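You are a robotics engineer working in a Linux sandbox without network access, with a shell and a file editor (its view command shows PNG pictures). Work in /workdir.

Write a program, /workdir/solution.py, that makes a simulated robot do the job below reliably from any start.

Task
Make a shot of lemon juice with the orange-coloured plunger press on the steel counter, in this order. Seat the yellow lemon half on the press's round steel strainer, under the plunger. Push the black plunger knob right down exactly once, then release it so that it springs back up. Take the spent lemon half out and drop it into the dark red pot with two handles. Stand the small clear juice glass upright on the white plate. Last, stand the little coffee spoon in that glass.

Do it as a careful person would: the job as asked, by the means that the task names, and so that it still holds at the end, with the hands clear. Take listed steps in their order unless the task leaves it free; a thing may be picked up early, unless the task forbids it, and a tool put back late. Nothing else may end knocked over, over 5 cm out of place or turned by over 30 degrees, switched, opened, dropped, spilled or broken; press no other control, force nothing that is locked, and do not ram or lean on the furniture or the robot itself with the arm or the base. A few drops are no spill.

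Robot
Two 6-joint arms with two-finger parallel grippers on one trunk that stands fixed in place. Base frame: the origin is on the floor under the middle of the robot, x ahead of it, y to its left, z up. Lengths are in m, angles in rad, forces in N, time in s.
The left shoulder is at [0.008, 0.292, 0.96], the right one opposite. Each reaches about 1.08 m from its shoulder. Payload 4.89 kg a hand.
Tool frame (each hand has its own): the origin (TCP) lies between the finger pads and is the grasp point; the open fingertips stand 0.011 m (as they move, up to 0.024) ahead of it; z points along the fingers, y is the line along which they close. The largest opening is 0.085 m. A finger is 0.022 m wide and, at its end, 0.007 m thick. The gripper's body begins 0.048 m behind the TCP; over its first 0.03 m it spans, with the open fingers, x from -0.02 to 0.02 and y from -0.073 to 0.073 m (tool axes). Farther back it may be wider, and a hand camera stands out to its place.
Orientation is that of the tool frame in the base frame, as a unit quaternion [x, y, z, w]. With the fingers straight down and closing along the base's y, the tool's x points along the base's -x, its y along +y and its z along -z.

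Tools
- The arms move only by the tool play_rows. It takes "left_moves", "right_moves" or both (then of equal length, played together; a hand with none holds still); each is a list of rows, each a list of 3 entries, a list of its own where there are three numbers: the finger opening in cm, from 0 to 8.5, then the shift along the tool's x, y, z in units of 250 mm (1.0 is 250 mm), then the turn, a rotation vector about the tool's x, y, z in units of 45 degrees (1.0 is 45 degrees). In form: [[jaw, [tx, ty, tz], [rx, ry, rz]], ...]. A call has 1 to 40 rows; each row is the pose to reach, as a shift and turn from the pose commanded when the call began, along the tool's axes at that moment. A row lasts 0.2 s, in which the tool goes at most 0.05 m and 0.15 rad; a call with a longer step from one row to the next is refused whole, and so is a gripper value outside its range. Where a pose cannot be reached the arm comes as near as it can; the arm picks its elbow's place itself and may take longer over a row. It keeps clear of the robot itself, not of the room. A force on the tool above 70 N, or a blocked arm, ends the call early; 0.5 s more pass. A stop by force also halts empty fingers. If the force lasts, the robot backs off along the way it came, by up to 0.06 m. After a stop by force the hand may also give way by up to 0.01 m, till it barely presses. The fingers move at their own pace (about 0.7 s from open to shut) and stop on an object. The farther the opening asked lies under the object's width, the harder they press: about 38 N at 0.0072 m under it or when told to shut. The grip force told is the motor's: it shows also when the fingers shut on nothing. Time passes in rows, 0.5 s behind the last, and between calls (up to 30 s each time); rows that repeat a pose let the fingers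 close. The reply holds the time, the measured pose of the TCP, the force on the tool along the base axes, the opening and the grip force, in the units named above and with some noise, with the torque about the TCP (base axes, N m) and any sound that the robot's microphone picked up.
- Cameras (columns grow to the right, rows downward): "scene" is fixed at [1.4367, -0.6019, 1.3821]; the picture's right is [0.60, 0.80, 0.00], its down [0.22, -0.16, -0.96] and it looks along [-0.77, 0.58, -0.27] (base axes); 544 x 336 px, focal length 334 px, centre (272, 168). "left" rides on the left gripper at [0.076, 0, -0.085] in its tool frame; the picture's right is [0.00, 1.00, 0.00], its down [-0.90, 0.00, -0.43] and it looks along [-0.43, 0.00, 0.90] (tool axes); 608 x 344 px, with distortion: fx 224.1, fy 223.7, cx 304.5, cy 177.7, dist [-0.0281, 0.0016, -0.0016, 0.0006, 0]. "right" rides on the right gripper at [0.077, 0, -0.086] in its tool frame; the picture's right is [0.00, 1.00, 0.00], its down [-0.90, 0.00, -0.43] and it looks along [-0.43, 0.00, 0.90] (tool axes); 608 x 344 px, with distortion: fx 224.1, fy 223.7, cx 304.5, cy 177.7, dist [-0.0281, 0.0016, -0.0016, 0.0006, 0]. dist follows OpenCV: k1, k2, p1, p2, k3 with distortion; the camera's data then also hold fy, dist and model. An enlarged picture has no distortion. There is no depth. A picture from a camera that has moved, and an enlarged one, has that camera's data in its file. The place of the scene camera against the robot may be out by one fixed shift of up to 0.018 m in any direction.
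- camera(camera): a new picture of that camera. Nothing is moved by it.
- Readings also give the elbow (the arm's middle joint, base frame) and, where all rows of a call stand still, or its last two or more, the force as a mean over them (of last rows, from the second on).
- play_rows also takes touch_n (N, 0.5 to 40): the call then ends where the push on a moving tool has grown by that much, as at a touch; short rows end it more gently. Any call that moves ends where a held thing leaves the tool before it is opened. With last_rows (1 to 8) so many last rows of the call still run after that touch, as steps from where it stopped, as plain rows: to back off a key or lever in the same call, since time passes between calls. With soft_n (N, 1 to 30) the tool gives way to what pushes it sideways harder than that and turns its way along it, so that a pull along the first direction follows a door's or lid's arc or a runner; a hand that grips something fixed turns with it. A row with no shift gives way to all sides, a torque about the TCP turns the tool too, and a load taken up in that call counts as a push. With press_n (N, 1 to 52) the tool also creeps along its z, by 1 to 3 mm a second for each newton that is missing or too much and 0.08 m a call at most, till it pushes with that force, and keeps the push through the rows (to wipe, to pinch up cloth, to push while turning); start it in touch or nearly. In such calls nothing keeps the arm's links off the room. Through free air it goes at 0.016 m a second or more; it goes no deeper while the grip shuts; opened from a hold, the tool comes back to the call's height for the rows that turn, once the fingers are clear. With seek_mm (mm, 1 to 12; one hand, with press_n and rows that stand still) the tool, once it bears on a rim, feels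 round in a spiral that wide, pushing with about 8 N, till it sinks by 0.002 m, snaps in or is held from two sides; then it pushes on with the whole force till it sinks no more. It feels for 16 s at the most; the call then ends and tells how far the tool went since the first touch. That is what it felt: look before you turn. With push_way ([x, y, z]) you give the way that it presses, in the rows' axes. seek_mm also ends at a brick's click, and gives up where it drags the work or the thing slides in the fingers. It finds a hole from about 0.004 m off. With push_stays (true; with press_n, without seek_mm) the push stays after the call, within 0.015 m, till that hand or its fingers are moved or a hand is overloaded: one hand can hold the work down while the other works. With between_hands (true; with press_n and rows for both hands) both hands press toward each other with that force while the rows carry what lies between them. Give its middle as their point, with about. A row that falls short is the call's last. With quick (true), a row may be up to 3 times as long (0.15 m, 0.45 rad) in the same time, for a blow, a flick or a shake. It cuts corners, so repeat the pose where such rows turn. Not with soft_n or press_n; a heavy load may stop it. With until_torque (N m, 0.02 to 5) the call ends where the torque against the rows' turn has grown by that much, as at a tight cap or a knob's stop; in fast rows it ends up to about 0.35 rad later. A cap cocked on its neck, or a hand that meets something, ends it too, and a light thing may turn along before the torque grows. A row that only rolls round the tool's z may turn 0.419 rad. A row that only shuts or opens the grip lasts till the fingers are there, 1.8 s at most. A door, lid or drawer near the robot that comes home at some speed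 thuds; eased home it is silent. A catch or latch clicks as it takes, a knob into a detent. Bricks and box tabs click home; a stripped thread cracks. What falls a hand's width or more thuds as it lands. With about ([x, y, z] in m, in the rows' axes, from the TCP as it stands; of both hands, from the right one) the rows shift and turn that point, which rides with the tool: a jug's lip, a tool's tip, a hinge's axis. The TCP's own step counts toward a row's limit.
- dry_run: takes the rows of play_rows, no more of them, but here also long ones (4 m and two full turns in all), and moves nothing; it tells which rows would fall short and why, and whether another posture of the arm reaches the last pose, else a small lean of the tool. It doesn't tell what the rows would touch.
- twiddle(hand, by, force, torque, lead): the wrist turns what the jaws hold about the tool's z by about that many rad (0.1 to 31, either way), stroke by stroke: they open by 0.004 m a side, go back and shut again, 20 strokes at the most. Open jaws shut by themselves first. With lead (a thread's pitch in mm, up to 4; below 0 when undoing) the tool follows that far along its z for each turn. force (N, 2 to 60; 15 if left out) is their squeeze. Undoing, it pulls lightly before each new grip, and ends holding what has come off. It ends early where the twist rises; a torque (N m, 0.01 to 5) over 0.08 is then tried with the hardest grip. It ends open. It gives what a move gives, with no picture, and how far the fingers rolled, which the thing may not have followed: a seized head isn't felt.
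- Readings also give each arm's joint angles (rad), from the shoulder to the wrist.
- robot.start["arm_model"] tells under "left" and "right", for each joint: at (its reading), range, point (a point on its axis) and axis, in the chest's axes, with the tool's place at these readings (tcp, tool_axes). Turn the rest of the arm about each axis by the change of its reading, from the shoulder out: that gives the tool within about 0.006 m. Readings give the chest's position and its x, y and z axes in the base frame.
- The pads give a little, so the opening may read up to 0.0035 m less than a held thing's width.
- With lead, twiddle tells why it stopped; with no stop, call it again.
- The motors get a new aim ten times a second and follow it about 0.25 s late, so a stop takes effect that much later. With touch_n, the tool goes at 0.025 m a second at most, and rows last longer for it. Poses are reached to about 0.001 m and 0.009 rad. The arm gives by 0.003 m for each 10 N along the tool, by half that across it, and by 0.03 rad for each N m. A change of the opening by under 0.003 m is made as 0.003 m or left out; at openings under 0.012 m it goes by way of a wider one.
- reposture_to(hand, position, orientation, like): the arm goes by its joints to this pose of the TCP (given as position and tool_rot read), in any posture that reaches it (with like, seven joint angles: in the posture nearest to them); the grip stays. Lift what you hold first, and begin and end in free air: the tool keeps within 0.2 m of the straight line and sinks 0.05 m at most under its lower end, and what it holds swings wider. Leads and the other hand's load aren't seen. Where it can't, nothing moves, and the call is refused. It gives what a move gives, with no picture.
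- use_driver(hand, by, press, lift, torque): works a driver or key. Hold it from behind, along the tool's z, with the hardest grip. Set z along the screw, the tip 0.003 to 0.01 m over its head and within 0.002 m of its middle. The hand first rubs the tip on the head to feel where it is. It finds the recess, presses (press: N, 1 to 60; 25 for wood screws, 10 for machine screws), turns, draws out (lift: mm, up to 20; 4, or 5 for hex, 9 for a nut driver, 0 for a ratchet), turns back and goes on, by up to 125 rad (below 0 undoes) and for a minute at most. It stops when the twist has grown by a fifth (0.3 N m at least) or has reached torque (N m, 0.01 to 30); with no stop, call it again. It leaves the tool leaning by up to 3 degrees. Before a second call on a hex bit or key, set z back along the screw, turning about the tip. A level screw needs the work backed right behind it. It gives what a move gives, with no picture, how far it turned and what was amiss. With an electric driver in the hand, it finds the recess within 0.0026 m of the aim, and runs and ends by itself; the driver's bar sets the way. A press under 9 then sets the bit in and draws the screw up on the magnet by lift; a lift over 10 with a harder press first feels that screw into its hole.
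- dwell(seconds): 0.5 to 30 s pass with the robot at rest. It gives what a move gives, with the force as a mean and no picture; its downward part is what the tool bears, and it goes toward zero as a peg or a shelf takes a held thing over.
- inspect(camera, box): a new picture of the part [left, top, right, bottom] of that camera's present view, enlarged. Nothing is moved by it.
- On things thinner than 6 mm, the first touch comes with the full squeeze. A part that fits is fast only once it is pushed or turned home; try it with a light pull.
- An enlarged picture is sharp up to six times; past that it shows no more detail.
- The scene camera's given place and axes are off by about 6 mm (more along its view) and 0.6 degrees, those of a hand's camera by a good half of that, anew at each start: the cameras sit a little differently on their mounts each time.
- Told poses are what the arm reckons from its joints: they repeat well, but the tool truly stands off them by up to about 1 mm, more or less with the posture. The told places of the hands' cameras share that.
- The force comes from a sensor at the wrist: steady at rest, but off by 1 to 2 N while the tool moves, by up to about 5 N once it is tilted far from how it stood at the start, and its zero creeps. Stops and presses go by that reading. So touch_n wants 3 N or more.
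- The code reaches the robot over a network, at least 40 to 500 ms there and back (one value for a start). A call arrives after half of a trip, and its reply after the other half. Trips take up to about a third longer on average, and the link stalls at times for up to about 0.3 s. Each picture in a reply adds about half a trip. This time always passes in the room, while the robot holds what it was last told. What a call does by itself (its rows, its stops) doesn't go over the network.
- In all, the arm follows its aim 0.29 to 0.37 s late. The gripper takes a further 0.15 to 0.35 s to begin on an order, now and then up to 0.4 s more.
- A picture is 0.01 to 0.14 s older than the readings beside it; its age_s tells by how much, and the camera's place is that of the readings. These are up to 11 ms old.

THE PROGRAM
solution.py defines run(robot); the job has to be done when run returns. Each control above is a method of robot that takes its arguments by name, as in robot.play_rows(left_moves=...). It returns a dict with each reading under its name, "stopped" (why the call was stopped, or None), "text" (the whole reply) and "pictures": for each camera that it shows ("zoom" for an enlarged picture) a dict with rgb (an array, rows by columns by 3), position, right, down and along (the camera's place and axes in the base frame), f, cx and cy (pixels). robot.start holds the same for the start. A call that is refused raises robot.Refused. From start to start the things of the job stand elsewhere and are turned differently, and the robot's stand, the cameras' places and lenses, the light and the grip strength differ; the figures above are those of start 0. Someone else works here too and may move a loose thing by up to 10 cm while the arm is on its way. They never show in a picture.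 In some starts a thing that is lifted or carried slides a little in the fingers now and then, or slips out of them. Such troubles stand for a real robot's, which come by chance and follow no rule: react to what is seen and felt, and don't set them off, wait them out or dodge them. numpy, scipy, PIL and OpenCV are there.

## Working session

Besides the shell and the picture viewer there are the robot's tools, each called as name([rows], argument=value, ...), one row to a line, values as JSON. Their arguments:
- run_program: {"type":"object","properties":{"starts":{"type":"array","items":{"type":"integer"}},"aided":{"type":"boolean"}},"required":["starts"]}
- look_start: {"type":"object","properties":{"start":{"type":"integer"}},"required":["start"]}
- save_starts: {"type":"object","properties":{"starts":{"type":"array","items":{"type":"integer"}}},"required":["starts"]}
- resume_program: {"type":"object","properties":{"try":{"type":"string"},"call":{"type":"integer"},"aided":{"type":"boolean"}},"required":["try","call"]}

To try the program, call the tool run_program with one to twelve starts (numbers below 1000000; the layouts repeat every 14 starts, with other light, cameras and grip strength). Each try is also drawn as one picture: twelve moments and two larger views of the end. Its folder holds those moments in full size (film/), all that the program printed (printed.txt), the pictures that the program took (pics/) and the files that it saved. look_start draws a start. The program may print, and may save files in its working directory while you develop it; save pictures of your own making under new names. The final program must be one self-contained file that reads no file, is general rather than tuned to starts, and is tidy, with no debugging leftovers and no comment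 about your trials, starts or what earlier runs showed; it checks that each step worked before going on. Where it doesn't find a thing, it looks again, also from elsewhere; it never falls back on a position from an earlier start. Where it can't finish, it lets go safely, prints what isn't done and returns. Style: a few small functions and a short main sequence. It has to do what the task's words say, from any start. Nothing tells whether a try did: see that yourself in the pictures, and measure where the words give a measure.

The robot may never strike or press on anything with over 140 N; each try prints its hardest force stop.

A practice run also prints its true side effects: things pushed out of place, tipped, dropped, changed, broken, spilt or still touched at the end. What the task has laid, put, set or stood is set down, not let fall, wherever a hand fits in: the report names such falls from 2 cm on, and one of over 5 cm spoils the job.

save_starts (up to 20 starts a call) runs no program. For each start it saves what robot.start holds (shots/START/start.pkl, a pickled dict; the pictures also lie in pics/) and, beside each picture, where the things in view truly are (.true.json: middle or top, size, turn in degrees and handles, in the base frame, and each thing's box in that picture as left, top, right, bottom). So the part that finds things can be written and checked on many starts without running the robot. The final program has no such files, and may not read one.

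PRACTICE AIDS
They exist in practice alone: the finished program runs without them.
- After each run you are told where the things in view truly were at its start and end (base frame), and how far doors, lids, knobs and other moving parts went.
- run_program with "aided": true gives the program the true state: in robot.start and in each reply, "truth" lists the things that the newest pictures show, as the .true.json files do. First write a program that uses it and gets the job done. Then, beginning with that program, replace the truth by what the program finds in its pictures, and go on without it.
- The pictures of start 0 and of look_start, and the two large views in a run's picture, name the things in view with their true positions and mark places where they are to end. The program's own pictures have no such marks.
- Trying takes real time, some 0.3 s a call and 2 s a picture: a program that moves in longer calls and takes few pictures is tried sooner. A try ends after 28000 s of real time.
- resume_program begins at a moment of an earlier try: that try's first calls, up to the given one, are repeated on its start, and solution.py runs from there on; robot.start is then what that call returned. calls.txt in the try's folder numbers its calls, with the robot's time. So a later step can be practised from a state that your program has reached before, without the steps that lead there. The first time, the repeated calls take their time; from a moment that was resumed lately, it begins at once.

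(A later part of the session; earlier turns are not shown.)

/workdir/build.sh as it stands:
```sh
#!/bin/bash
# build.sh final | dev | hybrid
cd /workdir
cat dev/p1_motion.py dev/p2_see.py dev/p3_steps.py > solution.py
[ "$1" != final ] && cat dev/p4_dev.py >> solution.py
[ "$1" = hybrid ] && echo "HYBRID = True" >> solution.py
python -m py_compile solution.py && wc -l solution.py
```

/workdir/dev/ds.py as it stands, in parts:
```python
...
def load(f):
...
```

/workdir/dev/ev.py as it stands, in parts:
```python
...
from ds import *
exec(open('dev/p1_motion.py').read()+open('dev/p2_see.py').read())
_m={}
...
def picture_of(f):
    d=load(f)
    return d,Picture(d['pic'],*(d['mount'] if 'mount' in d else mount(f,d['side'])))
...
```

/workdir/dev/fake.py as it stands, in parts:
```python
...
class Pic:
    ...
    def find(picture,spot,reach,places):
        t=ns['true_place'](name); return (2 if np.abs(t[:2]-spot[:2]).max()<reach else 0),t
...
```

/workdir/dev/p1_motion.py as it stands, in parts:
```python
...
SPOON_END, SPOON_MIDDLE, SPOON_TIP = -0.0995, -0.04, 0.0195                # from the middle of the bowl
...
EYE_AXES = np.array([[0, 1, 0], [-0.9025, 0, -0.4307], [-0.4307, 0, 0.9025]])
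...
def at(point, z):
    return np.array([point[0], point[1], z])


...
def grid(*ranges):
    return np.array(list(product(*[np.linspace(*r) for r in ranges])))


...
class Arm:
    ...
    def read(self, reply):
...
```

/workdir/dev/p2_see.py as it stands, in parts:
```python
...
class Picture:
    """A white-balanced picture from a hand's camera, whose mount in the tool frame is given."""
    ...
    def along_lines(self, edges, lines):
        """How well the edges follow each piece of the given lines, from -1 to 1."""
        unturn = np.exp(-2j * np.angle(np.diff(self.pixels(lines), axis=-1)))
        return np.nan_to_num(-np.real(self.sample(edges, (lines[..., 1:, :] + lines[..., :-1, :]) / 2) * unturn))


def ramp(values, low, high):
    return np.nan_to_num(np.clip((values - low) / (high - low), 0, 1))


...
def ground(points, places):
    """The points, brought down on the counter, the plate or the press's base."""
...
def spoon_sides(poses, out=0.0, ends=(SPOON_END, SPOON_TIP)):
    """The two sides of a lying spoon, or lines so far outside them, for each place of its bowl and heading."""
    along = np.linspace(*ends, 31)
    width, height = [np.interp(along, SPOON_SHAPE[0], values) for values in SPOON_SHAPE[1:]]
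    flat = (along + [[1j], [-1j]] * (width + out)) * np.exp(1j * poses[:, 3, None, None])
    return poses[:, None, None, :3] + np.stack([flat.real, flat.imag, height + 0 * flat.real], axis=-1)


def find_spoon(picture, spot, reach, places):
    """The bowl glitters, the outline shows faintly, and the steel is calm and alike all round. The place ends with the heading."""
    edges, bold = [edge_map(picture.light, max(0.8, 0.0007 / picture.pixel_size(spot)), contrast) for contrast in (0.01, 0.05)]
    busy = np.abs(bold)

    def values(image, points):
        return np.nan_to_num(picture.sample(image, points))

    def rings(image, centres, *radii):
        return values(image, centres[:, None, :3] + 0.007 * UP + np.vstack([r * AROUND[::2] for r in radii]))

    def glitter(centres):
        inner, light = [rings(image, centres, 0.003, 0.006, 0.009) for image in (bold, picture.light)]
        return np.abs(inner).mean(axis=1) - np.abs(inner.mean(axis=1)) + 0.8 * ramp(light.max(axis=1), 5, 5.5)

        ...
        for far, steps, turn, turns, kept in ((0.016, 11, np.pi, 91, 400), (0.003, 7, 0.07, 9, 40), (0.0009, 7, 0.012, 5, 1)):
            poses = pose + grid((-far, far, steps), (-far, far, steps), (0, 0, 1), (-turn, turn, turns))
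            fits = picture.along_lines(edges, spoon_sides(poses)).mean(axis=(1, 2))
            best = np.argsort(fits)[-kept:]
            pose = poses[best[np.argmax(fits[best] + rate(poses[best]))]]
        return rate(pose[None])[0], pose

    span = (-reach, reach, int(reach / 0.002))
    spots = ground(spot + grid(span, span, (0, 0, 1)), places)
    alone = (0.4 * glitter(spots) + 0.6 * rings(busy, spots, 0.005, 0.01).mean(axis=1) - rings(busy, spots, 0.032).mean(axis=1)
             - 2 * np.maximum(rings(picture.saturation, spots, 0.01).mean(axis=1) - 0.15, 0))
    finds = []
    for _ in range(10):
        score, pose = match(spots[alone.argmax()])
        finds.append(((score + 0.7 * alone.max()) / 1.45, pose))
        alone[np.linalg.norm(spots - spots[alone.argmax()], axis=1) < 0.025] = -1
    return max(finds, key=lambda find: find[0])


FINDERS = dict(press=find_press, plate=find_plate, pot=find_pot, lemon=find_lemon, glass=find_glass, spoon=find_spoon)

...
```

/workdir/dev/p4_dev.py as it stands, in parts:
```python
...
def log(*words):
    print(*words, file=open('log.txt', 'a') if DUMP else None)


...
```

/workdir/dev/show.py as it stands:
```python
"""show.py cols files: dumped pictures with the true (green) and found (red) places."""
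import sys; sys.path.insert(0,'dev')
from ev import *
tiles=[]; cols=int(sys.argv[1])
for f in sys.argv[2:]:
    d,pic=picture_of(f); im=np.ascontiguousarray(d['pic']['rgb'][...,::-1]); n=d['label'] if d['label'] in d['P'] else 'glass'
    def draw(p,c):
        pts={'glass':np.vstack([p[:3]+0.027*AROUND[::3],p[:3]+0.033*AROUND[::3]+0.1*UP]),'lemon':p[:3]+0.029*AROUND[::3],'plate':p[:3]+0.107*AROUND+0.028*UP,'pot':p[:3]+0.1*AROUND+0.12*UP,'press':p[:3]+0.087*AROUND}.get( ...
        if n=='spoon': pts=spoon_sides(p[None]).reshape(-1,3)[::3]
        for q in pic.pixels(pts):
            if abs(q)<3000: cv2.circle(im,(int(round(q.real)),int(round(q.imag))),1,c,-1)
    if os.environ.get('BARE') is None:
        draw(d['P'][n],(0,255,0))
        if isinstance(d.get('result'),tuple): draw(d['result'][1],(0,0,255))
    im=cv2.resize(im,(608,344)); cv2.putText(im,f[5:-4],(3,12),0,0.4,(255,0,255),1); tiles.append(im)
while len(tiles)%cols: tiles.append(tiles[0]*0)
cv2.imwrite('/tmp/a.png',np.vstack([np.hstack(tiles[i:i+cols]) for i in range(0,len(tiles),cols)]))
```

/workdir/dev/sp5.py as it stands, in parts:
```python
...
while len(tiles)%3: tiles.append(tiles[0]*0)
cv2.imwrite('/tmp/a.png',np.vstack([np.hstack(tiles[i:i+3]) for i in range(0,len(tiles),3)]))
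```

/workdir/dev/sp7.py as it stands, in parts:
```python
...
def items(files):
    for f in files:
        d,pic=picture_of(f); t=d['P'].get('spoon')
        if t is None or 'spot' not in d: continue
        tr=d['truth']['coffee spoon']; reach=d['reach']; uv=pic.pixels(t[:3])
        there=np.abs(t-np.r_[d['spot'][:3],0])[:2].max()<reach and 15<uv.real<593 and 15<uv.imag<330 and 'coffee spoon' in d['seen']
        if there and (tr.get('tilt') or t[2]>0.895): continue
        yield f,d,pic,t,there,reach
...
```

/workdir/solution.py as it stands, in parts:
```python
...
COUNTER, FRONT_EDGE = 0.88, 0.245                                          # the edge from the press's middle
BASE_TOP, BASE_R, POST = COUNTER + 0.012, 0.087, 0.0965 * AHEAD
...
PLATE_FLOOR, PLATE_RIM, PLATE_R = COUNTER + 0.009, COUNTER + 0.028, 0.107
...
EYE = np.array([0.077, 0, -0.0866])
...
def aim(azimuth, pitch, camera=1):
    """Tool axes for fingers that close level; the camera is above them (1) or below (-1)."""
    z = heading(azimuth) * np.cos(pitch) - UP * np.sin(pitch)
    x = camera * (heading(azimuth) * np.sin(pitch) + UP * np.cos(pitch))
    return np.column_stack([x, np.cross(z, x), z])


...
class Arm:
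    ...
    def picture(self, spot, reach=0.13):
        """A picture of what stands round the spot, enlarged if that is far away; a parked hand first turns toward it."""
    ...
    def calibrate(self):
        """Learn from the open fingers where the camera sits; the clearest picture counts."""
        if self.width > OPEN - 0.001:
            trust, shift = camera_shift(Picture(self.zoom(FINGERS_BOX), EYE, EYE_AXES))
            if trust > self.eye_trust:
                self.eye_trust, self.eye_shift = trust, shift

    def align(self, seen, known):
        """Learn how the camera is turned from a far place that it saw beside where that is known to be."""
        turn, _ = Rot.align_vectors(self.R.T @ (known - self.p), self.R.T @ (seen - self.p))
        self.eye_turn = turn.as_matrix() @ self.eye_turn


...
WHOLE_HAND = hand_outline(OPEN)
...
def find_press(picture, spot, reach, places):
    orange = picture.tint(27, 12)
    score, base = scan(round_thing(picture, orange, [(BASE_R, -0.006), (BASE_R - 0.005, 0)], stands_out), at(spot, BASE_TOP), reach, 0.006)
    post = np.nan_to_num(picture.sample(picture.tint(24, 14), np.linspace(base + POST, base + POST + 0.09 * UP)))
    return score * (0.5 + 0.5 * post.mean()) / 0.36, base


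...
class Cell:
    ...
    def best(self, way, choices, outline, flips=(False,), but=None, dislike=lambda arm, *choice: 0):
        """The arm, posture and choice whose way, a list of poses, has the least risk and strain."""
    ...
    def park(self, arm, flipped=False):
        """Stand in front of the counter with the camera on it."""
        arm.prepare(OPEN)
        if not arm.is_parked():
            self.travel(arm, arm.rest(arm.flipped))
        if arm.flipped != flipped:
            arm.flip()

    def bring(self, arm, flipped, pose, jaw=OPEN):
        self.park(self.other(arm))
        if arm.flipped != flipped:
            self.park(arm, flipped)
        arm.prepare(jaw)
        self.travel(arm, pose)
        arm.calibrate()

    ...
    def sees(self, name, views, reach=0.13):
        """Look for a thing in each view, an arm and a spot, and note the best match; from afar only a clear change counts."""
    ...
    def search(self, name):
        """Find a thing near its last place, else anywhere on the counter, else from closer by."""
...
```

```bash
cd /workdir && cat > dev/raw.py <<'E'
"""raw.py run cols calls...: pictures of an unaided run."""
import sys,cv2,numpy as np
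run,cols=sys.argv[1],int(sys.argv[2]); tiles=[]
for c in sys.argv[3:]:
    im=cv2.resize(cv2.imread(f'runs/{run}/pics/{int(c):03d}_zoom.png'),(456,258) if cols>2 else (608,344)); cv2.putText(im,c,(3,14),0,0.5,(255,0,255),1); tiles.append(im)
while len(tiles)%cols: tiles.append(tiles[0]*0)
cv2.imwrite('/tmp/a.png',np.vstack([np.hstack(tiles[i:i+cols]) for i in range(0,len(tiles),cols)]))
E
python dev/raw.py 040_start202 3 257 262 289 292 294 299 305 311 337 339 351 355
```

```text
(no output)
```

View /tmp/a.png

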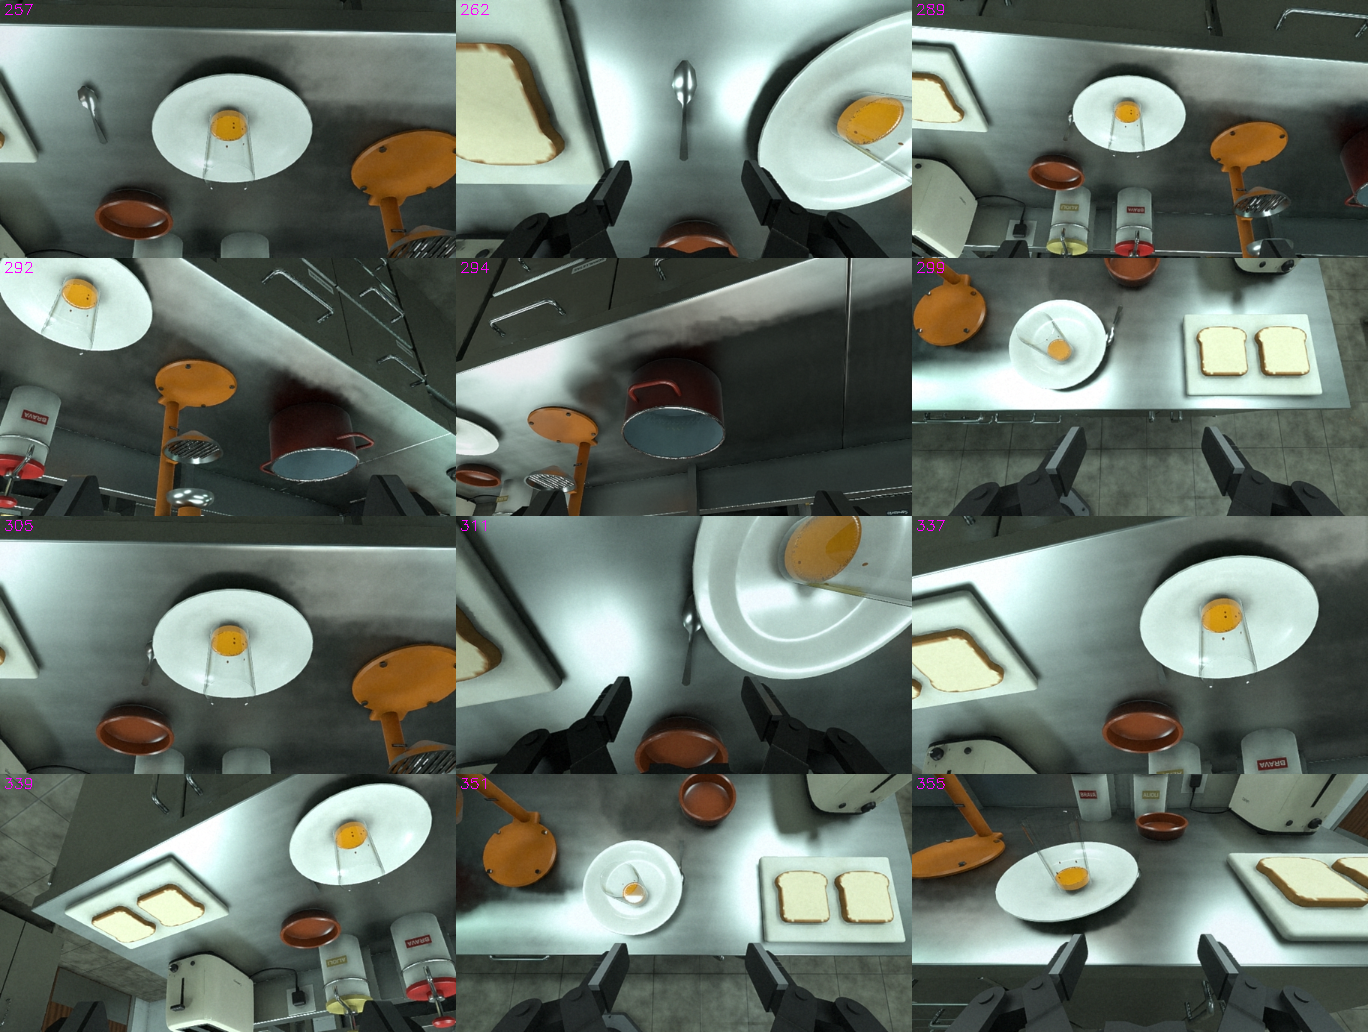

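```bash
cd /workdir && cat > /tmp/moves.py <<'E'
import sys,glob,pickle,numpy as np,os
DEG=np.pi/180
n=0
for run in sorted(glob.glob('runs/0[23][0-9]_start*')):
    if int(run[5:8]) not in (20,21,22,25,37,38): continue
    fs=sorted(glob.glob(run+'/*_spoon.pkl'))
    if not fs: continue
    n+=1; seq=[]
    for f in fs:
        d=pickle.load(open(f,'rb')); t=d['truth'].get('coffee spoon'); pl=np.array(d['truth']['serving platter']['centre'][:2])
        if t is None: continue
        c=np.array(t['centre'][:2]); y=t['yaw']
        if not seq or np.linalg.norm(c-seq[-1][0])>0.004:
            u=np.array([np.cos(y*DEG),np.sin(y*DEG)])
            seq.append((c,y,[round(float(np.linalg.norm(c+k*u-pl)),3) for k in (0.04,0,-0.036)]))
    if len(seq)>1:
        print(run[5:], ' -> '.join(f"{(c-seq[0][0]).round(3)} {y:.0f} {r}" for c,y,r in seq), '|', open(run+'/printed.txt').read().replace('stand the spoon in the glass: ','S:').replace('\n',';')[-90:])
print(n)
E
python /tmp/moves.py; python - <<'E'
import json,glob,numpy as np
for s in range(14):
    T={}
    for f in glob.glob(f'/workdir/shots/{s}/pics/*.true.json'):
        for t in json.load(open(f))['things']: T[t['name']]=t
    c=np.array(T['coffee spoon']['centre'][:2]); y=np.radians(T['coffee spoon']['yaw']); u=np.array([np.cos(y),np.sin(y)]); pl=np.array(T['serving platter']['centre'][:2])
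    print(s,[round(float(np.linalg.norm(c+k*u-pl)),3) for k in (0.04,0,-0.036)],end='; ')
E
```

```text
021_start36 [0. 0.] -83 [0.303, 0.263, 0.228] -> [0.016 0.068] -80 [0.235, 0.195, 0.16] -> [-0.012  0.139] -4 [0.128, 0.126, 0.135] | poon is not in the fingers;S:stopped in row 15 (right hand): the held thing left the tool;
021_start38 [0. 0.] 38 [0.264, 0.296, 0.327] -> [-0.089  0.016] 46 [0.281, 0.32, 0.356] | S:stopped in row 13 (right hand): the held thing left the tool;
022_start44 [0. 0.] 114 [0.182, 0.222, 0.258] -> [-0.008  0.05 ] 112 [0.132, 0.172, 0.208] | eld thing left the tool;S:the spoon is not in the fingers;S:the spoon is not where it was;
025_start66 [0. 0.] 38 [0.263, 0.295, 0.326] -> [0.037 0.053] 41 [0.204, 0.235, 0.264] | S:the spoon is not in the fingers;
025_start68 [0. 0.] 89 [0.303, 0.34, 0.374] -> [-0.004 -0.002] 95 [0.302, 0.341, 0.376] | spoon is not in the fingers;S:stopped in row 5 (right hand): the held thing left the tool;
025_start69 [0. 0.] -116 [0.31, 0.278, 0.25] -> [-0.004  0.   ] -115 [0.31, 0.277, 0.249] | t: the glass has been moved;S:stopped in row 4 (right hand): the held thing left the tool;
025_start71 [0. 0.] 160 [0.303, 0.304, 0.31] -> [-0.006  0.   ] 163 [0.307, 0.306, 0.309] | S:stopped in row 6 (right hand): the held thing left the tool;
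025_start74 [0. 0.] 32 [0.21, 0.22, 0.235] -> [-0.008  0.216] -102 [0.049, 0.039, 0.059] | ay to reach it;S:there is no clear way to reach it;Not done: stand the spoon in the glass;
037_start102 [0. 0.] 32 [0.21, 0.22, 0.235] -> [-0.005 -0.002] 33 [0.209, 0.221, 0.237] | S:stopped in row 5 (right hand): the held thing left the tool;
037_start103 [0. 0.] -159 [0.279, 0.255, 0.238] -> [0.004 0.005] -154 [0.276, 0.25, 0.23] | S:stopped in row 5 (right hand): the held thing left the tool;
038_start112 [0. 0.] 67 [0.204, 0.242, 0.277] -> [-0.05  -0.042] 84 [0.253, 0.292, 0.328] | e held thing left the tool;S:stopped in row 11 (right hand): the held thing left the tool;
038_start113 [0. 0.] 160 [0.303, 0.304, 0.31] -> [0.063 0.057] 141 [0.217, 0.238, 0.261] | S:the spoon is not in the fingers;
038_start114 [0. 0.] 114 [0.182, 0.222, 0.258] -> [0.054 0.02 ] 110 [0.191, 0.229, 0.264] | :something is in the way;S:something is in the way;Not done: stand the spoon in the glass;
038_start115 [0. 0.] 128 [0.262, 0.282, 0.303] -> [0.06  0.011] 114 [0.224, 0.258, 0.289] | S:the spoon is not in the fingers;
70
0 [0.204, 0.242, 0.277]; 1 [0.303, 0.304, 0.31]; 2 [0.182, 0.222, 0.258]; 3 [0.262, 0.282, 0.303]; 4 [0.21, 0.22, 0.235]; 5 [0.279, 0.255, 0.238]; 6 [0.196, 0.189, 0.191]; 7 [0.324, 0.301, 0.284]; 8 [0.303, 0.263, 0.228]; 9 [0.265, 0.242, 0.226]; 10 [0.263, 0.295, 0.326]; 11 [0.187, 0.198, 0.214]; 12 [0.303, 0.34, 0.374]; 13 [0.31, 0.278, 0.25]; 
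```

```bash
cd /workdir && cp solution.py dev/old/final_040.py && for p in p1_motion p2_see p3_steps; do cp dev/$p.py dev/old/${p}_040.py; done; sed -n 322,332p runs/040_start202/calls.txt; cat > dev/exp_spoon4.py <<'E'


def run(robot):
    cell = Cell(robot); cell.pushed = True
    cell.places.update(press=np.array([0.93, -0.11, BASE_TOP]), pot=np.array([0.894, 0.209, COUNTER]), plate=np.array([0.844, -0.388, COUNTER]),
                       glass=np.array([0.826, -0.393, PLATE_FLOOR]))
    for arm in cell.arms:
        cell.park(arm); arm.calibrate()
        score, seen = find_press(arm.picture(cell.places['press']), cell.places['press'], 0.04, cell.places)
        arm.align(seen, cell.places['press'])
    cell.search('plate')
    spot = np.array([0.87, -0.49, COUNTER])
    cell.sees('spoon', [(cell.arms[0], spot)])
    for azimuth, elevation, away in ((30, 45, 0.25), (60, 60, 0.25), (60, 45, 0.25), (60, 35, 0.25), (90, 35, 0.25), (90, 45, 0.25), (90, 60, 0.25), (90, 50, 0.35), (90, 60, 0.17)):
        def way(camera):
            R = aim(azimuth * DEG, (elevation - camera * 15) * DEG, camera)
            return [(spot - away * aim(azimuth * DEG, elevation * DEG)[:, 2] - R @ EYE, R)]
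        try:
            arm, flipped, choice = cell.best(way, [(1,), (-1,)], WHOLE_HAND, dislike=lambda arm, camera: camera < 0)
            cell.bring(arm, flipped, way(*choice)[0])
            log('view', azimuth, elevation, away)
            cell.sees('spoon', [(arm, spot)])
        except Trouble as t:
            log('view', azimuth, elevation, away, t)
    print(''.join(l[:130] + '\n' for l in open('log.txt') if l.startswith(('plan', 'view')) or 'spoon' in l).replace('\n\n', '\n'))
E
./build.sh dev && cat dev/exp_spoon4.py >> solution.py
```

```text
322 702.4 s play_rows
323 703.6 s play_rows
324 709.0 s play_rows
325 712.7 s play_rows
326 713.8 s play_rows
327 714.2 s inspect
328 715.0 s inspect
329 721.0 s play_rows
330 722.2 s play_rows
331 722.6 s inspect
332 723.4 s inspect
1180 solution.py
```

resume_program(try="040_start202", call=329, aided=true)

```text
start 202: the program ran to its end; ended at 810 s after 44 calls; force stops 0; side effects: none; picture: runs/041_start202/film.png
truly, at the start (base frame, m): lemon half middle [0.881, -0.373, 0.902], turned 22.0 degrees; citrus press strainer top [0.93, -0.11, 1.034], turned 90.0 degrees; citrus press plunger middle [0.93, -0.11, 1.193], slid to -0.0 (shut 0.0, open 0.086); enamel pot middle [0.894, 0.209, 0.94], turned 175.0 degrees; small glass middle [0.946, -0.076, 0.942], turned 37.0 degrees; serving platter middle [0.844, -0.388, 0.894], turned 22.0 degrees; coffee spoon middle [0.832, -0.577, 0.885], turned -180.0 degrees
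truly, at the end (base frame, m): lemon half middle [0.916, 0.199, 0.897], turned 51.0 degrees; citrus press strainer top [0.93, -0.11, 1.034], turned 90.0 degrees; citrus press plunger middle [0.93, -0.11, 1.193], slid to -0.0 (shut 0.0, open 0.086); enamel pot middle [0.894, 0.209, 0.94], turned 175.0 degrees; small glass middle [0.826, -0.393, 0.939], turned 8.0 degrees; serving platter middle [0.844, -0.388, 0.894], turned 22.0 degrees; coffee spoon middle [0.906, -0.493, 0.885], turned 177.0 degrees; slice of bread middle [0.819, -0.76, 0.907]; clay dish middle [1.07, -0.557, 0.896], turned 90.0 degrees; chopping board middle [0.82, -0.83, 0.89], turned -90.0 degrees; slice of bread middle [0.819, -0.895, 0.907]; toaster browning dial middle [1.032, -0.93, 0.918], turned to 100.0 degrees (shut 0.0, open 250.0); alioli pump head middle [1.21, -0.53, 1.113], slid to -0.0 (shut 0.0, open 0.03); toaster lever middle [1.141, -0.9, 1.006], slid to -0.0 (shut 0.0, open 0.076)
truly, parts that move: citrus press plunger slides from 0 (shut) to 86 (open) mm: -0 at the start, -0 to 75.6 on the way, -0 at the end; napkin drawer slides from 0 (shut) to 400 (open) mm: 0 at the start, 0 to 0 on the way, 0 at the end; brava sauce pump head slides from 0 (shut) to 30 (open) mm: -0 at the start, -0 to -0 on the way, -0 at the end; alioli pump head slides from 0 (shut) to 30 (open) mm: -0 at the start, -0 to -0 on the way, -0 at the end; roll drawer slides from 0 (shut) to 400 (open) mm: 0 at the start, 0 to 0 on the way, 0 at the end; toaster browning dial turns from 0 (shut) to 250 (open) degrees: 100 at the start, 100 to 100 on the way, 100 at the end; toaster lever slides from 0 (shut) to 76 (open) mm: -0 at the start, -0 to -0 on the way, -0 at the end; toaster cancel button slides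 from 0 (shut) to 2 (open) mm: -0 at the start, -0 to -0 on the way, -0 at the end
PIC 6 spoon r rng=0.71 score=0.66 at=[ 0.928 -0.437  0.904 -0.186] err=[61.7 54.2 24.6] tilt 179 MISSED
plan right False [57] gaps 0.052 0.166
view 30 45 0.25
PIC 8 spoon r rng=0.25 score=0.89 at=[ 0.871 -0.502  0.88  -3.153] err=[  4.5 -11.    1. ] tilt 179 MISSED
plan right False [57] gaps 0.085 0.182
view 60 60 0.25
PIC 10 spoon r rng=0.24 score=0.99 at=[ 0.865 -0.498  0.88   3.077] err=[-1.  -6.8  1. ] tilt 179 MISSED
plan right False [57] gaps 0.026 0.098
view 60 45 0.25
PIC 12 spoon r rng=0.24 score=1.04 at=[ 0.863 -0.499  0.88   3.083] err=[-3.4 -8.5  1. ] tilt 179 
plan right False [-57] gaps 0.098 0.222
view 60 35 0.25
PIC 14 spoon r rng=0.24 score=1.01 at=[ 0.862 -0.503  0.88   3.153] err=[ -4.3 -12.2   1. ] tilt 179 WRONG
view 90 35 0.25 there is no clear way to reach it
plan right False [-57] gaps 0.116 0.18
view 90 45 0.25
PIC 16 spoon r rng=0.24 score=0.95 at=[ 0.865 -0.501  0.88   3.124] err=[ -1.1 -10.3   1. ] tilt 179 MISSED
plan right False [-57] gaps 0.085 0.191
view 90 60 0.25
PIC 18 spoon r rng=0.25 score=0.98 at=[ 0.869 -0.497  0.88  -0.197] err=[ 3.1 -5.8  1. ] tilt 179 MISSED
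view 90 50 0.35 there is no clear way to reach it
plan right False [57] gaps 0.016 0.113
view 90 60 0.17
PIC 20 spoon r rng=0.17 score=1.08 at=[ 0.865 -0.497  0.88   3.066] err=[-1.1 -5.9  1. ] tilt 179
```

```bash
cd /workdir && BARE=1 python dev/show.py 2 runs/041_start202/0{08,10,12,16,18,20}_spoon.pkl
```

```text
(no output)
```

View /tmp/a.png

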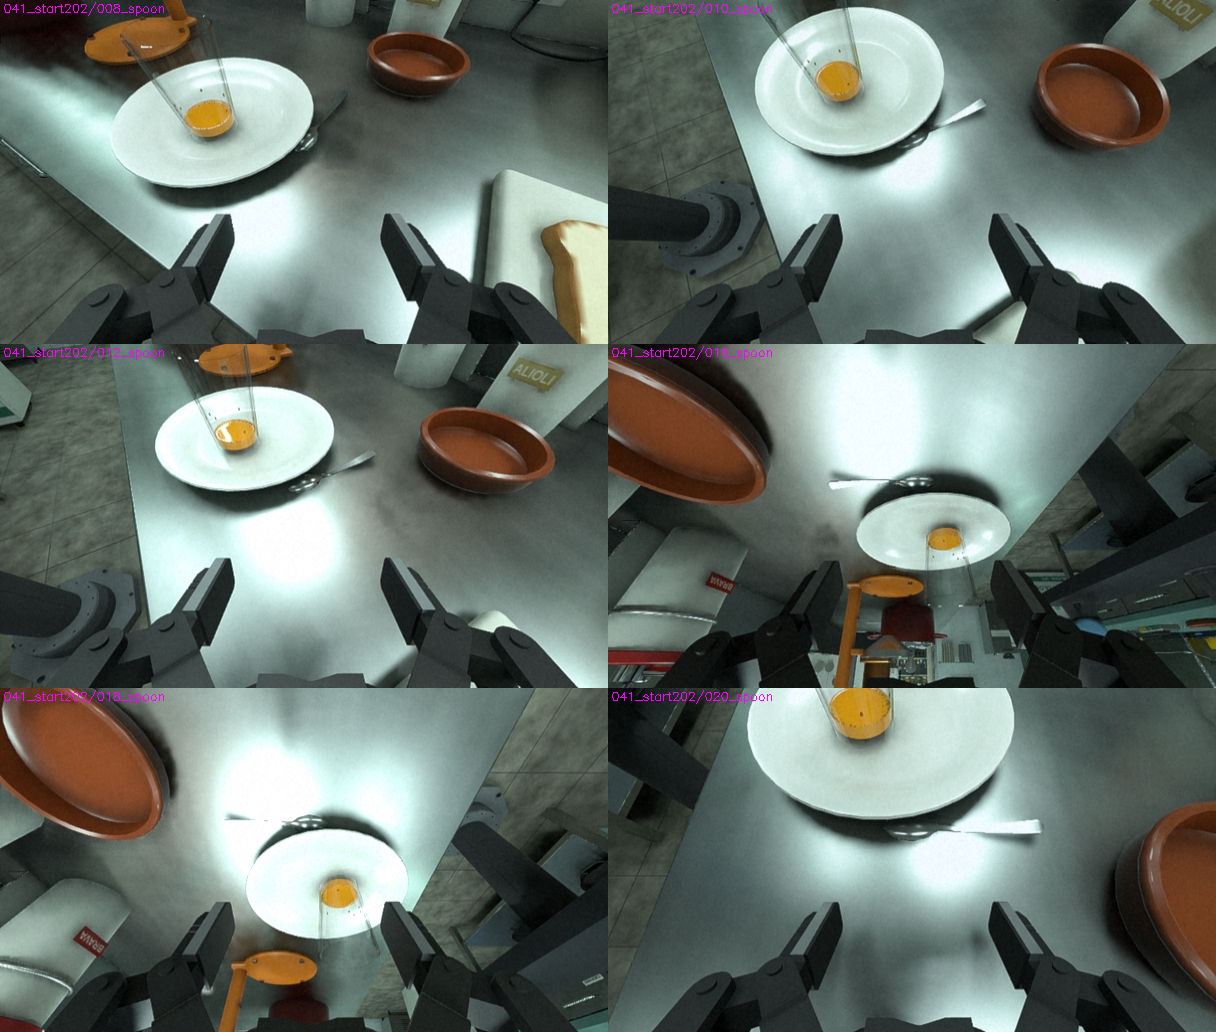

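```bash
cd /workdir && nproc && cat dev/ds.py | head -50 && cat dev/sp13.py | head -50; ls runs/0{22,25,37,38}_start*/*_spoon.pkl | wc -l
```

```text
2
import pickle, glob, numpy as np, cv2
NAMES = {'press': 'citrus press strainer', 'pot': 'enamel pot', 'plate': 'serving platter', 'lemon': 'lemon half',
         'glass': 'small glass', 'spoon': 'coffee spoon'}
def load(f):
    d = pickle.load(open(f, 'rb')); d['file'] = f
    P = {}
    for n, full in NAMES.items():
        t = d['truth'].get(full)
        if t is None: continue
        if n == 'press': P[n] = np.array([*t['top'][:2], 0.892])
        elif n == 'spoon': P[n] = np.array([*t['centre'][:2], t['foot_top_z'][0], np.radians(t['yaw'])]) + 0.04*np.array([np.cos(np.radians(t['yaw'])),np.sin(np.radians(t['yaw'])),0,0])
        else: P[n] = np.array([*t['centre'][:2], t['foot_top_z'][0]])
    d['P'] = P
    return d
def proj(pic, pts):
    A = np.array([pic['right'], pic['down'], pic['along']])
    s = (np.asarray(pts) - pic['position']) @ A.T
    return np.array([pic['cx'], pic['cy']]) + pic['f'] * s[..., :2] / s[..., 2:]
def ring(c, r, z, n=48):
    a = np.arange(n) * 2 * np.pi / n
    return np.c_[c[0] + r * np.cos(a), c[1] + r * np.sin(a), np.full(n, z)]
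def overlay(d, k=2):
    im = cv2.resize(d['pic']['rgb'], None, fx=k, fy=k, interpolation=cv2.INTER_CUBIC); P = d['P']
    rs = []
    if 'press' in P: rs += [ring(P['press'], .087, .892), ring(P['press'], .087, .88), ring(P['press'], .058, 1.04)]
    if 'plate' in P: rs += [ring(P['plate'], .107, .908)]
    if 'pot' in P: rs += [ring(P['pot'], .1, 1.0)]
    if 'lemon' in P: rs += [ring(P['lemon'], .029, P['lemon'][2])]
    if 'glass' in P: rs += [ring(P['glass'], .027, P['glass'][2], 24), ring(P['glass'], .033, P['glass'][2] + .1, 24)]
    for r in rs:
        for u, v in proj(d['pic'], r) * k:
            if abs(u) < 5000 and abs(v) < 5000: cv2.circle(im, (int(u), int(v)), 1, (255, 0, 255), -1)
    return im

_cal = {}
def calibrated(f):
    """Load with the camera's place corrected by the finger calibration of that run."""
    import os, t_cal
    d = load(f); key = os.path.dirname(f), d['side']
    if key not in _cal:
        _cal[key] = np.zeros(3)
        for g in sorted(glob.glob(key[0] + '/*.pkl')):
            e = load(g)
            if e['side'] == key[1] and e['width'] > .084 and e['pic']['f'] < 330:
                _cal[key] = t_cal.calib(e['pic'], e['width'])[0]; break
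    p = d['pic']; d['offset'] = _cal[key]; d['raw'] = dict(p)
    p['position'] = p['position'] + _cal[key] @ np.array([p['right'], p['down'], p['along']])
    return d
import pickle,numpy as np,sys
from scipy.optimize import minimize
N='rim_min rim_mean neck_min neck_mean grip_min grip_mean inner glitter hi lo sat flank8 flank16 lop8 lop16 goes_on ring_mean ring_max flanksat flankdark flank8b ends'.split()
R=pickle.load(open('/tmp/sp12.pkl','rb'))
N=R[0]['N']
for r in R: r['Fp'],r['Fn']=r['F'][r['pos']].astype(float),r['F'][r['neg']].astype(float)
def fit(use,data,reg=0.02):
    idx=[N.index(u) for u in use]; D=[(r['Fp'][:,idx] if r['there'] else np.zeros((0,len(idx))),r['Fn'][:,idx]) for r in data]
    w=np.r_[[1 if 'rim' in u or 'neck' in u or 'grip' in u or u in('glitter','hi') else -0.5 for u in use],-2.]
    def smax(F,w):
        s=F@w[:-1]; m=s.max(); e=np.exp((s-m)*5); return m+np.log(e.sum())/5*0+w[-1],np.r_[F[s.argmax()],1]
    def loss(w):
        L=reg*(w[:-1]**2).sum(); g=np.r_[2*reg*w[:-1],0]
        for p,n in D:
            sn,gn=smax(n,w); L+=np.logaddexp(0,sn); g+=gn/(1+np.exp(-sn))
            if len(p):
                sp,gp=smax(p,w); L+=np.logaddexp(0,-sp); g-=gp/(1+np.exp(sp))
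        return L,g
    res=minimize(loss,w,jac=True,method='L-BFGS-B',options=dict(maxiter=80)); return res.fun,res.x
def report(use,w,data,show=False):
    idx=[N.index(u) for u in use]; G=[];B=[];W=[]
    for r in data:
        sn=(r['Fn'][:,idx]@w[:-1]).max()+w[-1]; sp=(r['Fp'][:,idx]@w[:-1]).max()+w[-1] if r['there'] and len(r['Fp']) else None
        if sp is not None: G.append((round(sp,1),r['f']))
        if sp is None or sn>sp: B.append((round(sn,1),r['f']))
    G.sort();B.sort()
    print('missed',sum(g[0]<0 for g in G),'wrong',sum(b[0]>0 for b in B),*([[(float(a),b) for a,b in G[:8]],[(float(a),b) for a,b in B[-6:]],'median',np.median([g[0] for g in G])] if show else []))
if __name__=='__main__':
    use=list(N); L,w=fit(use,R); print(round(L,1),dict(zip(use+['b'],w.round(1).tolist()))); report(use,w,R,True)
    use=['rate']
    for k in range(5):
        L,w,u=min(((*fit(use+[u],R),u) for u in N if u not in use),key=lambda x:x[0]); use.append(u); print(round(L,1),dict(zip(use+['b'],w.round(1).tolist())),end=' '); report(use,w,R,True)
284
```

```bash
cd /workdir && cat > /tmp/rim1.py <<'E'
import sys; sys.path.insert(0,'dev')
from ev import *
src=open('dev/p2_see.py').read(); src=src[src.index('def find_spoon'):src.index('FINDERS =')]
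src=src.replace("    spots = ground(spot + grid(span, span, (0, 0, 1)), places)\n","    spots = at(spot, COUNTER) + grid(span, span, (0, 0, 1))\n")
src=src.replace("    return max(finds, key=lambda find: find[0])","""    s,p=max(finds, key=lambda find: find[0]); poses=p[None]
    handle, _, rim = [part.mean(axis=2) for part in np.split(picture.along_lines(edges, spoon_sides(poses)), [12, 20], axis=2)]
    beside, behind = spoon_sides(poses, 0.008), spoon_sides(poses, 0, (SPOON_END - 0.03, SPOON_END - 0.008))
    unlike = ramp(np.abs(np.diff(values(picture.light, beside), axis=1)), 0.1, 0.6)
    print('   rim',rim.round(2),'handle',handle.round(2),'glit',glitter(poses).round(2),'beside',values(busy,beside).mean().round(2),'behind',values(busy,behind).mean().round(2),'unlike',unlike.mean().round(2),'ring',rings(busy,poses,0.032).mean().round(2),'inner',rings(busy,poses,0.005,0.01).mean().round(2),'all',np.round(sorted([f[0] for f in finds])[::-1][:3],2))
    return s,p""")
exec(src)
for f in sorted(glob.glob('runs/041_start202/*_spoon.pkl'))+sorted(glob.glob('runs/038_start11[5-7]/*_spoon.pkl')):
    d,pic=picture_of(f); t=d['P']['spoon']
    s,p=find_spoon(pic,d['spot'],d['reach'],d['places'])
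    print(f[5:],round(s,2),((p-t)[:3]*1000).round(0),round(((p[3]-t[3])/DEG+180)%360-180))
E
python /tmp/rim1.py
```

```text
   rim [[-0.02 -0.08]] handle [[0.69 0.52]] glit [0.81] beside 0.1 behind 0.18 unlike 0.15 ring 0.16 inner 0.27 all [0.61 0.5  0.44]
041_start202/006_spoon.pkl 0.61 [ 97. 134.   1.] -171
   rim [[0.39 0.53]] handle [[0.4  0.82]] glit [0.72] beside 0.11 behind 0.04 unlike 0.36 ring 0.15 inner 0.58 all [0.89 0.81 0.71]
041_start202/008_spoon.pkl 0.89 [  4. -11.   1.] 2
   rim [[0.65 0.51]] handle [[0.78 0.89]] glit [0.74] beside 0.22 behind 0.02 unlike 0.43 ring 0.2 inner 0.74 all [0.99 0.89 0.72]
041_start202/010_spoon.pkl 0.99 [-1. -7.  1.] -1
   rim [[0.64 0.63]] handle [[0.83 0.77]] glit [0.92] beside 0.34 behind 0.02 unlike 0.46 ring 0.2 inner 0.65 all [1.05 1.01 0.69]
041_start202/012_spoon.pkl 1.05 [-3. -8.  1.] 0
   rim [[0.68 0.65]] handle [[0.71 0.78]] glit [0.9] beside 0.25 behind 0.01 unlike 0.55 ring 0.37 inner 0.66 all [1.01 0.81 0.55]
041_start202/014_spoon.pkl 1.01 [ -4. -12.   1.] 4
   rim [[0.57 0.62]] handle [[0.77 0.79]] glit [0.88] beside 0.29 behind 0.02 unlike 0.54 ring 0.28 inner 0.65 all [0.95 0.83 0.67]
041_start202/016_spoon.pkl 0.95 [ -1. -10.   1.] 2
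   rim [[0.56 0.75]] handle [[0.71 0.52]] glit [0.9] beside 0.2 behind 0.02 unlike 0.61 ring 0.19 inner 0.74 all [0.98 0.94 0.79]
041_start202/018_spoon.pkl 0.98 [ 3. -6.  1.] 172
   rim [[0.55 0.54]] handle [[0.77 0.8 ]] glit [0.86] beside 0.13 behind 0.02 unlike 0.48 ring 0.15 inner 0.71 all [1.08 0.85 0.73]
041_start202/020_spoon.pkl 1.08 [-1. -6.  1.] -1
   rim [[0.69 0.63]] handle [[0.88 0.92]] glit [1.] beside 0.07 behind 0.02 unlike 0.09 ring 0.08 inner 0.64 all [1.51 0.95 0.91]
038_start115/061_spoon.pkl 1.51 [-1. -0.  0.] 0
   rim [[0.62 0.58]] handle [[0.79 0.96]] glit [1.08] beside 0.11 behind 0.01 unlike 0.06 ring 0.05 inner 0.58 all [1.51 0.69 0.61]
038_start115/062_spoon.pkl 1.51 [ 1. -0.  0.] -1
   rim [[-0.03  0.11]] handle [[0.81 0.52]] glit [1.28] beside 0.14 behind 0.24 unlike 0.21 ring 0.25 inner 0.58 all [0.9  0.65 0.47]
038_start115/063_spoon.pkl 0.9 [184. 341.   0.] -80
   rim [[0.15 0.09]] handle [[0.39 0.7 ]] glit [0.16] beside 0.12 behind 0.02 unlike 0.16 ring 0.18 inner 0.39 all [0.45 0.45 0.43]
038_start115/064_spoon.pkl 0.45 [109. 618.   0.] 18
   rim [[0.78 0.75]] handle [[ 0.02 -0.01]] glit [1.02] beside 0.01 behind 0.0 unlike 0.09 ring 0.04 inner 0.52 all [1.31 0.9  0.79]
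038_start115/067_spoon.pkl 1.31 [-0.  2.  0.] 0
   rim [[0.62 0.7 ]] handle [[0.7  0.89]] glit [1.08] beside 0.19 behind 0.01 unlike 0.08 ring 0.08 inner 0.63 all [1.45 0.79 0.77]
038_start115/073_spoon.pkl 1.45 [1. 1. 0.] 0
   rim [[0.75 0.7 ]] handle [[ 0.05 -0.01]] glit [1.03] beside 0.02 behind 0.0 unlike 0.08 ring 0.05 inner 0.5 all [1.29 1.22 0.56]
038_start115/076_spoon.pkl 1.29 [-1.  4.  0.] 0
   rim [[0.6  0.69]] handle [[0.48 0.8 ]] glit [1.08] beside 0.15 behind 0.01 unlike 0.28 ring 0.1 inner 0.61 all [1.34 1.28 0.86]
038_start116/065_spoon.pkl 1.34 [4. 3. 0.] -1
   rim [[0.47 0.47]] handle [[0.65 0.44]] glit [1.13] beside 0.11 behind 0.01 unlike 0.09 ring 0.06 inner 0.55 all [1.23 0.67 0.62]
038_start116/066_spoon.pkl 1.23 [-3. -0.  0.] 1
   rim [[0.58 0.47]] handle [[0.52 0.68]] glit [0.8] beside 0.32 behind 0.04 unlike 0.94 ring 0.28 inner 0.72 all [0.57 0.54 0.44]
038_start116/067_spoon.pkl 0.57 [-100.  321.    0.] -6
   rim [[0.18 0.18]] handle [[0.1  0.83]] glit [0.77] beside 0.04 behind 0.07 unlike 1.0 ring 0.08 inner 0.27 all [0.43 0.4  0.4 ]
038_start116/068_spoon.pkl 0.43 [-232.  716.    0.] -130
   rim [[0.53 0.56]] handle [[0.95 0.91]] glit [1.2] beside 0.05 behind 0.02 unlike 0.16 ring 0.05 inner 0.51 all [1.57 1.33 0.72]
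038_start116/071_spoon.pkl 1.57 [ 1. -0.  0.] 0
   rim [[0.37 0.66]] handle [[0.86 0.52]] glit [0.88] beside 0.17 behind 0.03 unlike 0.18 ring 0.02 inner 0.71 all [1.13 1.08 0.82]
038_start117/065_spoon.pkl 1.13 [3. 9. 0.] -4
   rim [[0.53 0.48]] handle [[0.94 0.69]] glit [0.99] beside 0.12 behind 0.02 unlike 0.39 ring 0.03 inner 0.61 all [1.2  0.69 0.61]
038_start117/066_spoon.pkl 1.2 [ 1. -1.  0.] 1
   rim [[0.17 0.32]] handle [[0.74 0.62]] glit [0.68] beside 0.38 behind 0.09 unlike 0.25 ring 0.18 inner 0.53 all [0.58 0.5  0.46]
038_start117/067_spoon.pkl 0.58 [ 99. 397.   0.] 67
   rim [[0.12 0.04]] handle [[0.83 0.28]] glit [0.79] beside 0.07 behind 0.04 unlike 1.0 ring 0.05 inner 0.32 all [0.37 0.34 0.29]
038_start117/068_spoon.pkl 0.37 [-60. 889.   0.] -104
   rim [[0.53 0.66]] handle [[0.93 0.95]] glit [1.07] beside 0.06 behind 0.03 unlike 0.32 ring 0.05 inner 0.7 all [1.42 0.54 0.52]
038_start117/071_spoon.pkl 1.42 [ 0. -0.  0.] 0
```

```bash
cd /workdir && cat > /tmp/rim2.py <<'E'
import sys,json; sys.path.insert(0,'dev')
from ev import *
run='runs/040_start202/pics/'
P=dict(press=np.array([0.93,-0.11,BASE_TOP]),plate=np.array([0.844,-0.388,COUNTER]))
calls=[int(os.path.basename(f)[:3]) for f in sorted(glob.glob(run+'*_zoom.png'))]
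for c in calls:
    if not 336<c<480: continue
    j=json.load(open(run+f'{c:03d}_zoom.json')); j={k:np.array(v) if isinstance(v,list) else v for k,v in j.items()}
    j['rgb']=cv2.imread(run+f'{c:03d}_zoom.png')[...,::-1]
    if j['f']>260: continue
    pic=Picture(j,EYE,EYE_AXES)
    ray=pic.axes[2]
    Rt=pic.R; 
    # the viewed spot: the optical axis on the counter
    spot=pic.eye+ray*(COUNTER-pic.eye[2])/ray[2]
    if np.linalg.norm(spot-pic.eye)>0.5: continue
    s,p=find_spoon(pic,spot,0.2,P)
    print(c,'eye',pic.eye.round(2),'spot',spot.round(2),'score %.2f'%s,p.round(3),flush=True)
E
python /tmp/rim2.py
```

```text
351 eye [ 0.72 -0.51  1.26] spot [ 0.79 -0.51  0.88] score 0.98 [ 0.821 -0.681  0.88   3.078]
355 eye [ 0.62 -0.51  1.05] spot [ 0.78 -0.5   0.88] score 0.77 [ 0.979 -0.313  0.88   1.902]
364 eye [0.75 0.29 1.26] spot [0.81 0.27 0.88] score 0.70 [ 0.682  0.367  0.88  -1.385]
369 eye [0.65 0.32 1.05] spot [0.81 0.27 0.88] score 0.58 [0.733 0.417 0.88  2.321]
378 eye [ 0.75 -0.06  1.26] spot [ 0.81 -0.06  0.88] score 0.69 [ 0.735  0.075  0.88  -0.512]
382 eye [ 0.64 -0.06  1.05] spot [ 0.81 -0.06  0.88] score 0.58 [ 0.683 -0.185  0.88  -2.56 ]
386 eye [ 0.76 -0.32  1.26] spot [ 0.81 -0.34  0.88] score 0.80 [ 0.951 -0.488  0.88   0.169]
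390 eye [ 0.65 -0.28  1.05] spot [ 0.81 -0.34  0.88] score 0.81 [ 0.727 -0.397  0.88   1.978]
398 eye [ 0.75 -0.66  1.26] spot [ 0.81 -0.66  0.88] score 0.99 [ 0.868 -0.497  0.88  -3.084]
402 eye [ 0.64 -0.66  1.05] spot [ 0.81 -0.66  0.88] score 0.87 [ 0.93  -0.786  0.88  -1.757]
430 eye [ 0.72 -0.51  1.26] spot [ 0.78 -0.51  0.88] score 0.91 [ 0.823 -0.68   0.88   3.066]
435 eye [ 0.61 -0.51  1.05] spot [ 0.78 -0.51  0.88] score 0.78 [ 0.979 -0.314  0.88   1.873]
443 eye [0.75 0.29 1.26] spot [0.81 0.27 0.88] score 0.76 [ 0.682  0.368  0.88  -1.379]
448 eye [0.65 0.32 1.05] spot [0.81 0.27 0.88] score 0.57 [ 0.712  0.204  0.88  -0.04 ]
457 eye [ 0.75 -0.06  1.26] spot [ 0.81 -0.06  0.88] score 0.73 [ 0.736  0.074  0.88  -0.529]
461 eye [ 0.64 -0.06  1.05] spot [ 0.81 -0.06  0.88] score 0.42 [ 0.716  0.046  0.88  -0.366]
465 eye [ 0.75 -0.32  1.26] spot [ 0.81 -0.34  0.88] score 0.82 [ 0.955 -0.485  0.88   0.181]
469 eye [ 0.65 -0.28  1.05] spot [ 0.81 -0.34  0.88] score 0.68 [ 0.726 -0.411  0.88   2.194]
477 eye [ 0.75 -0.66  1.26] spot [ 0.81 -0.66  0.88] score 1.01 [ 0.868 -0.497  0.88  -3.095]
```

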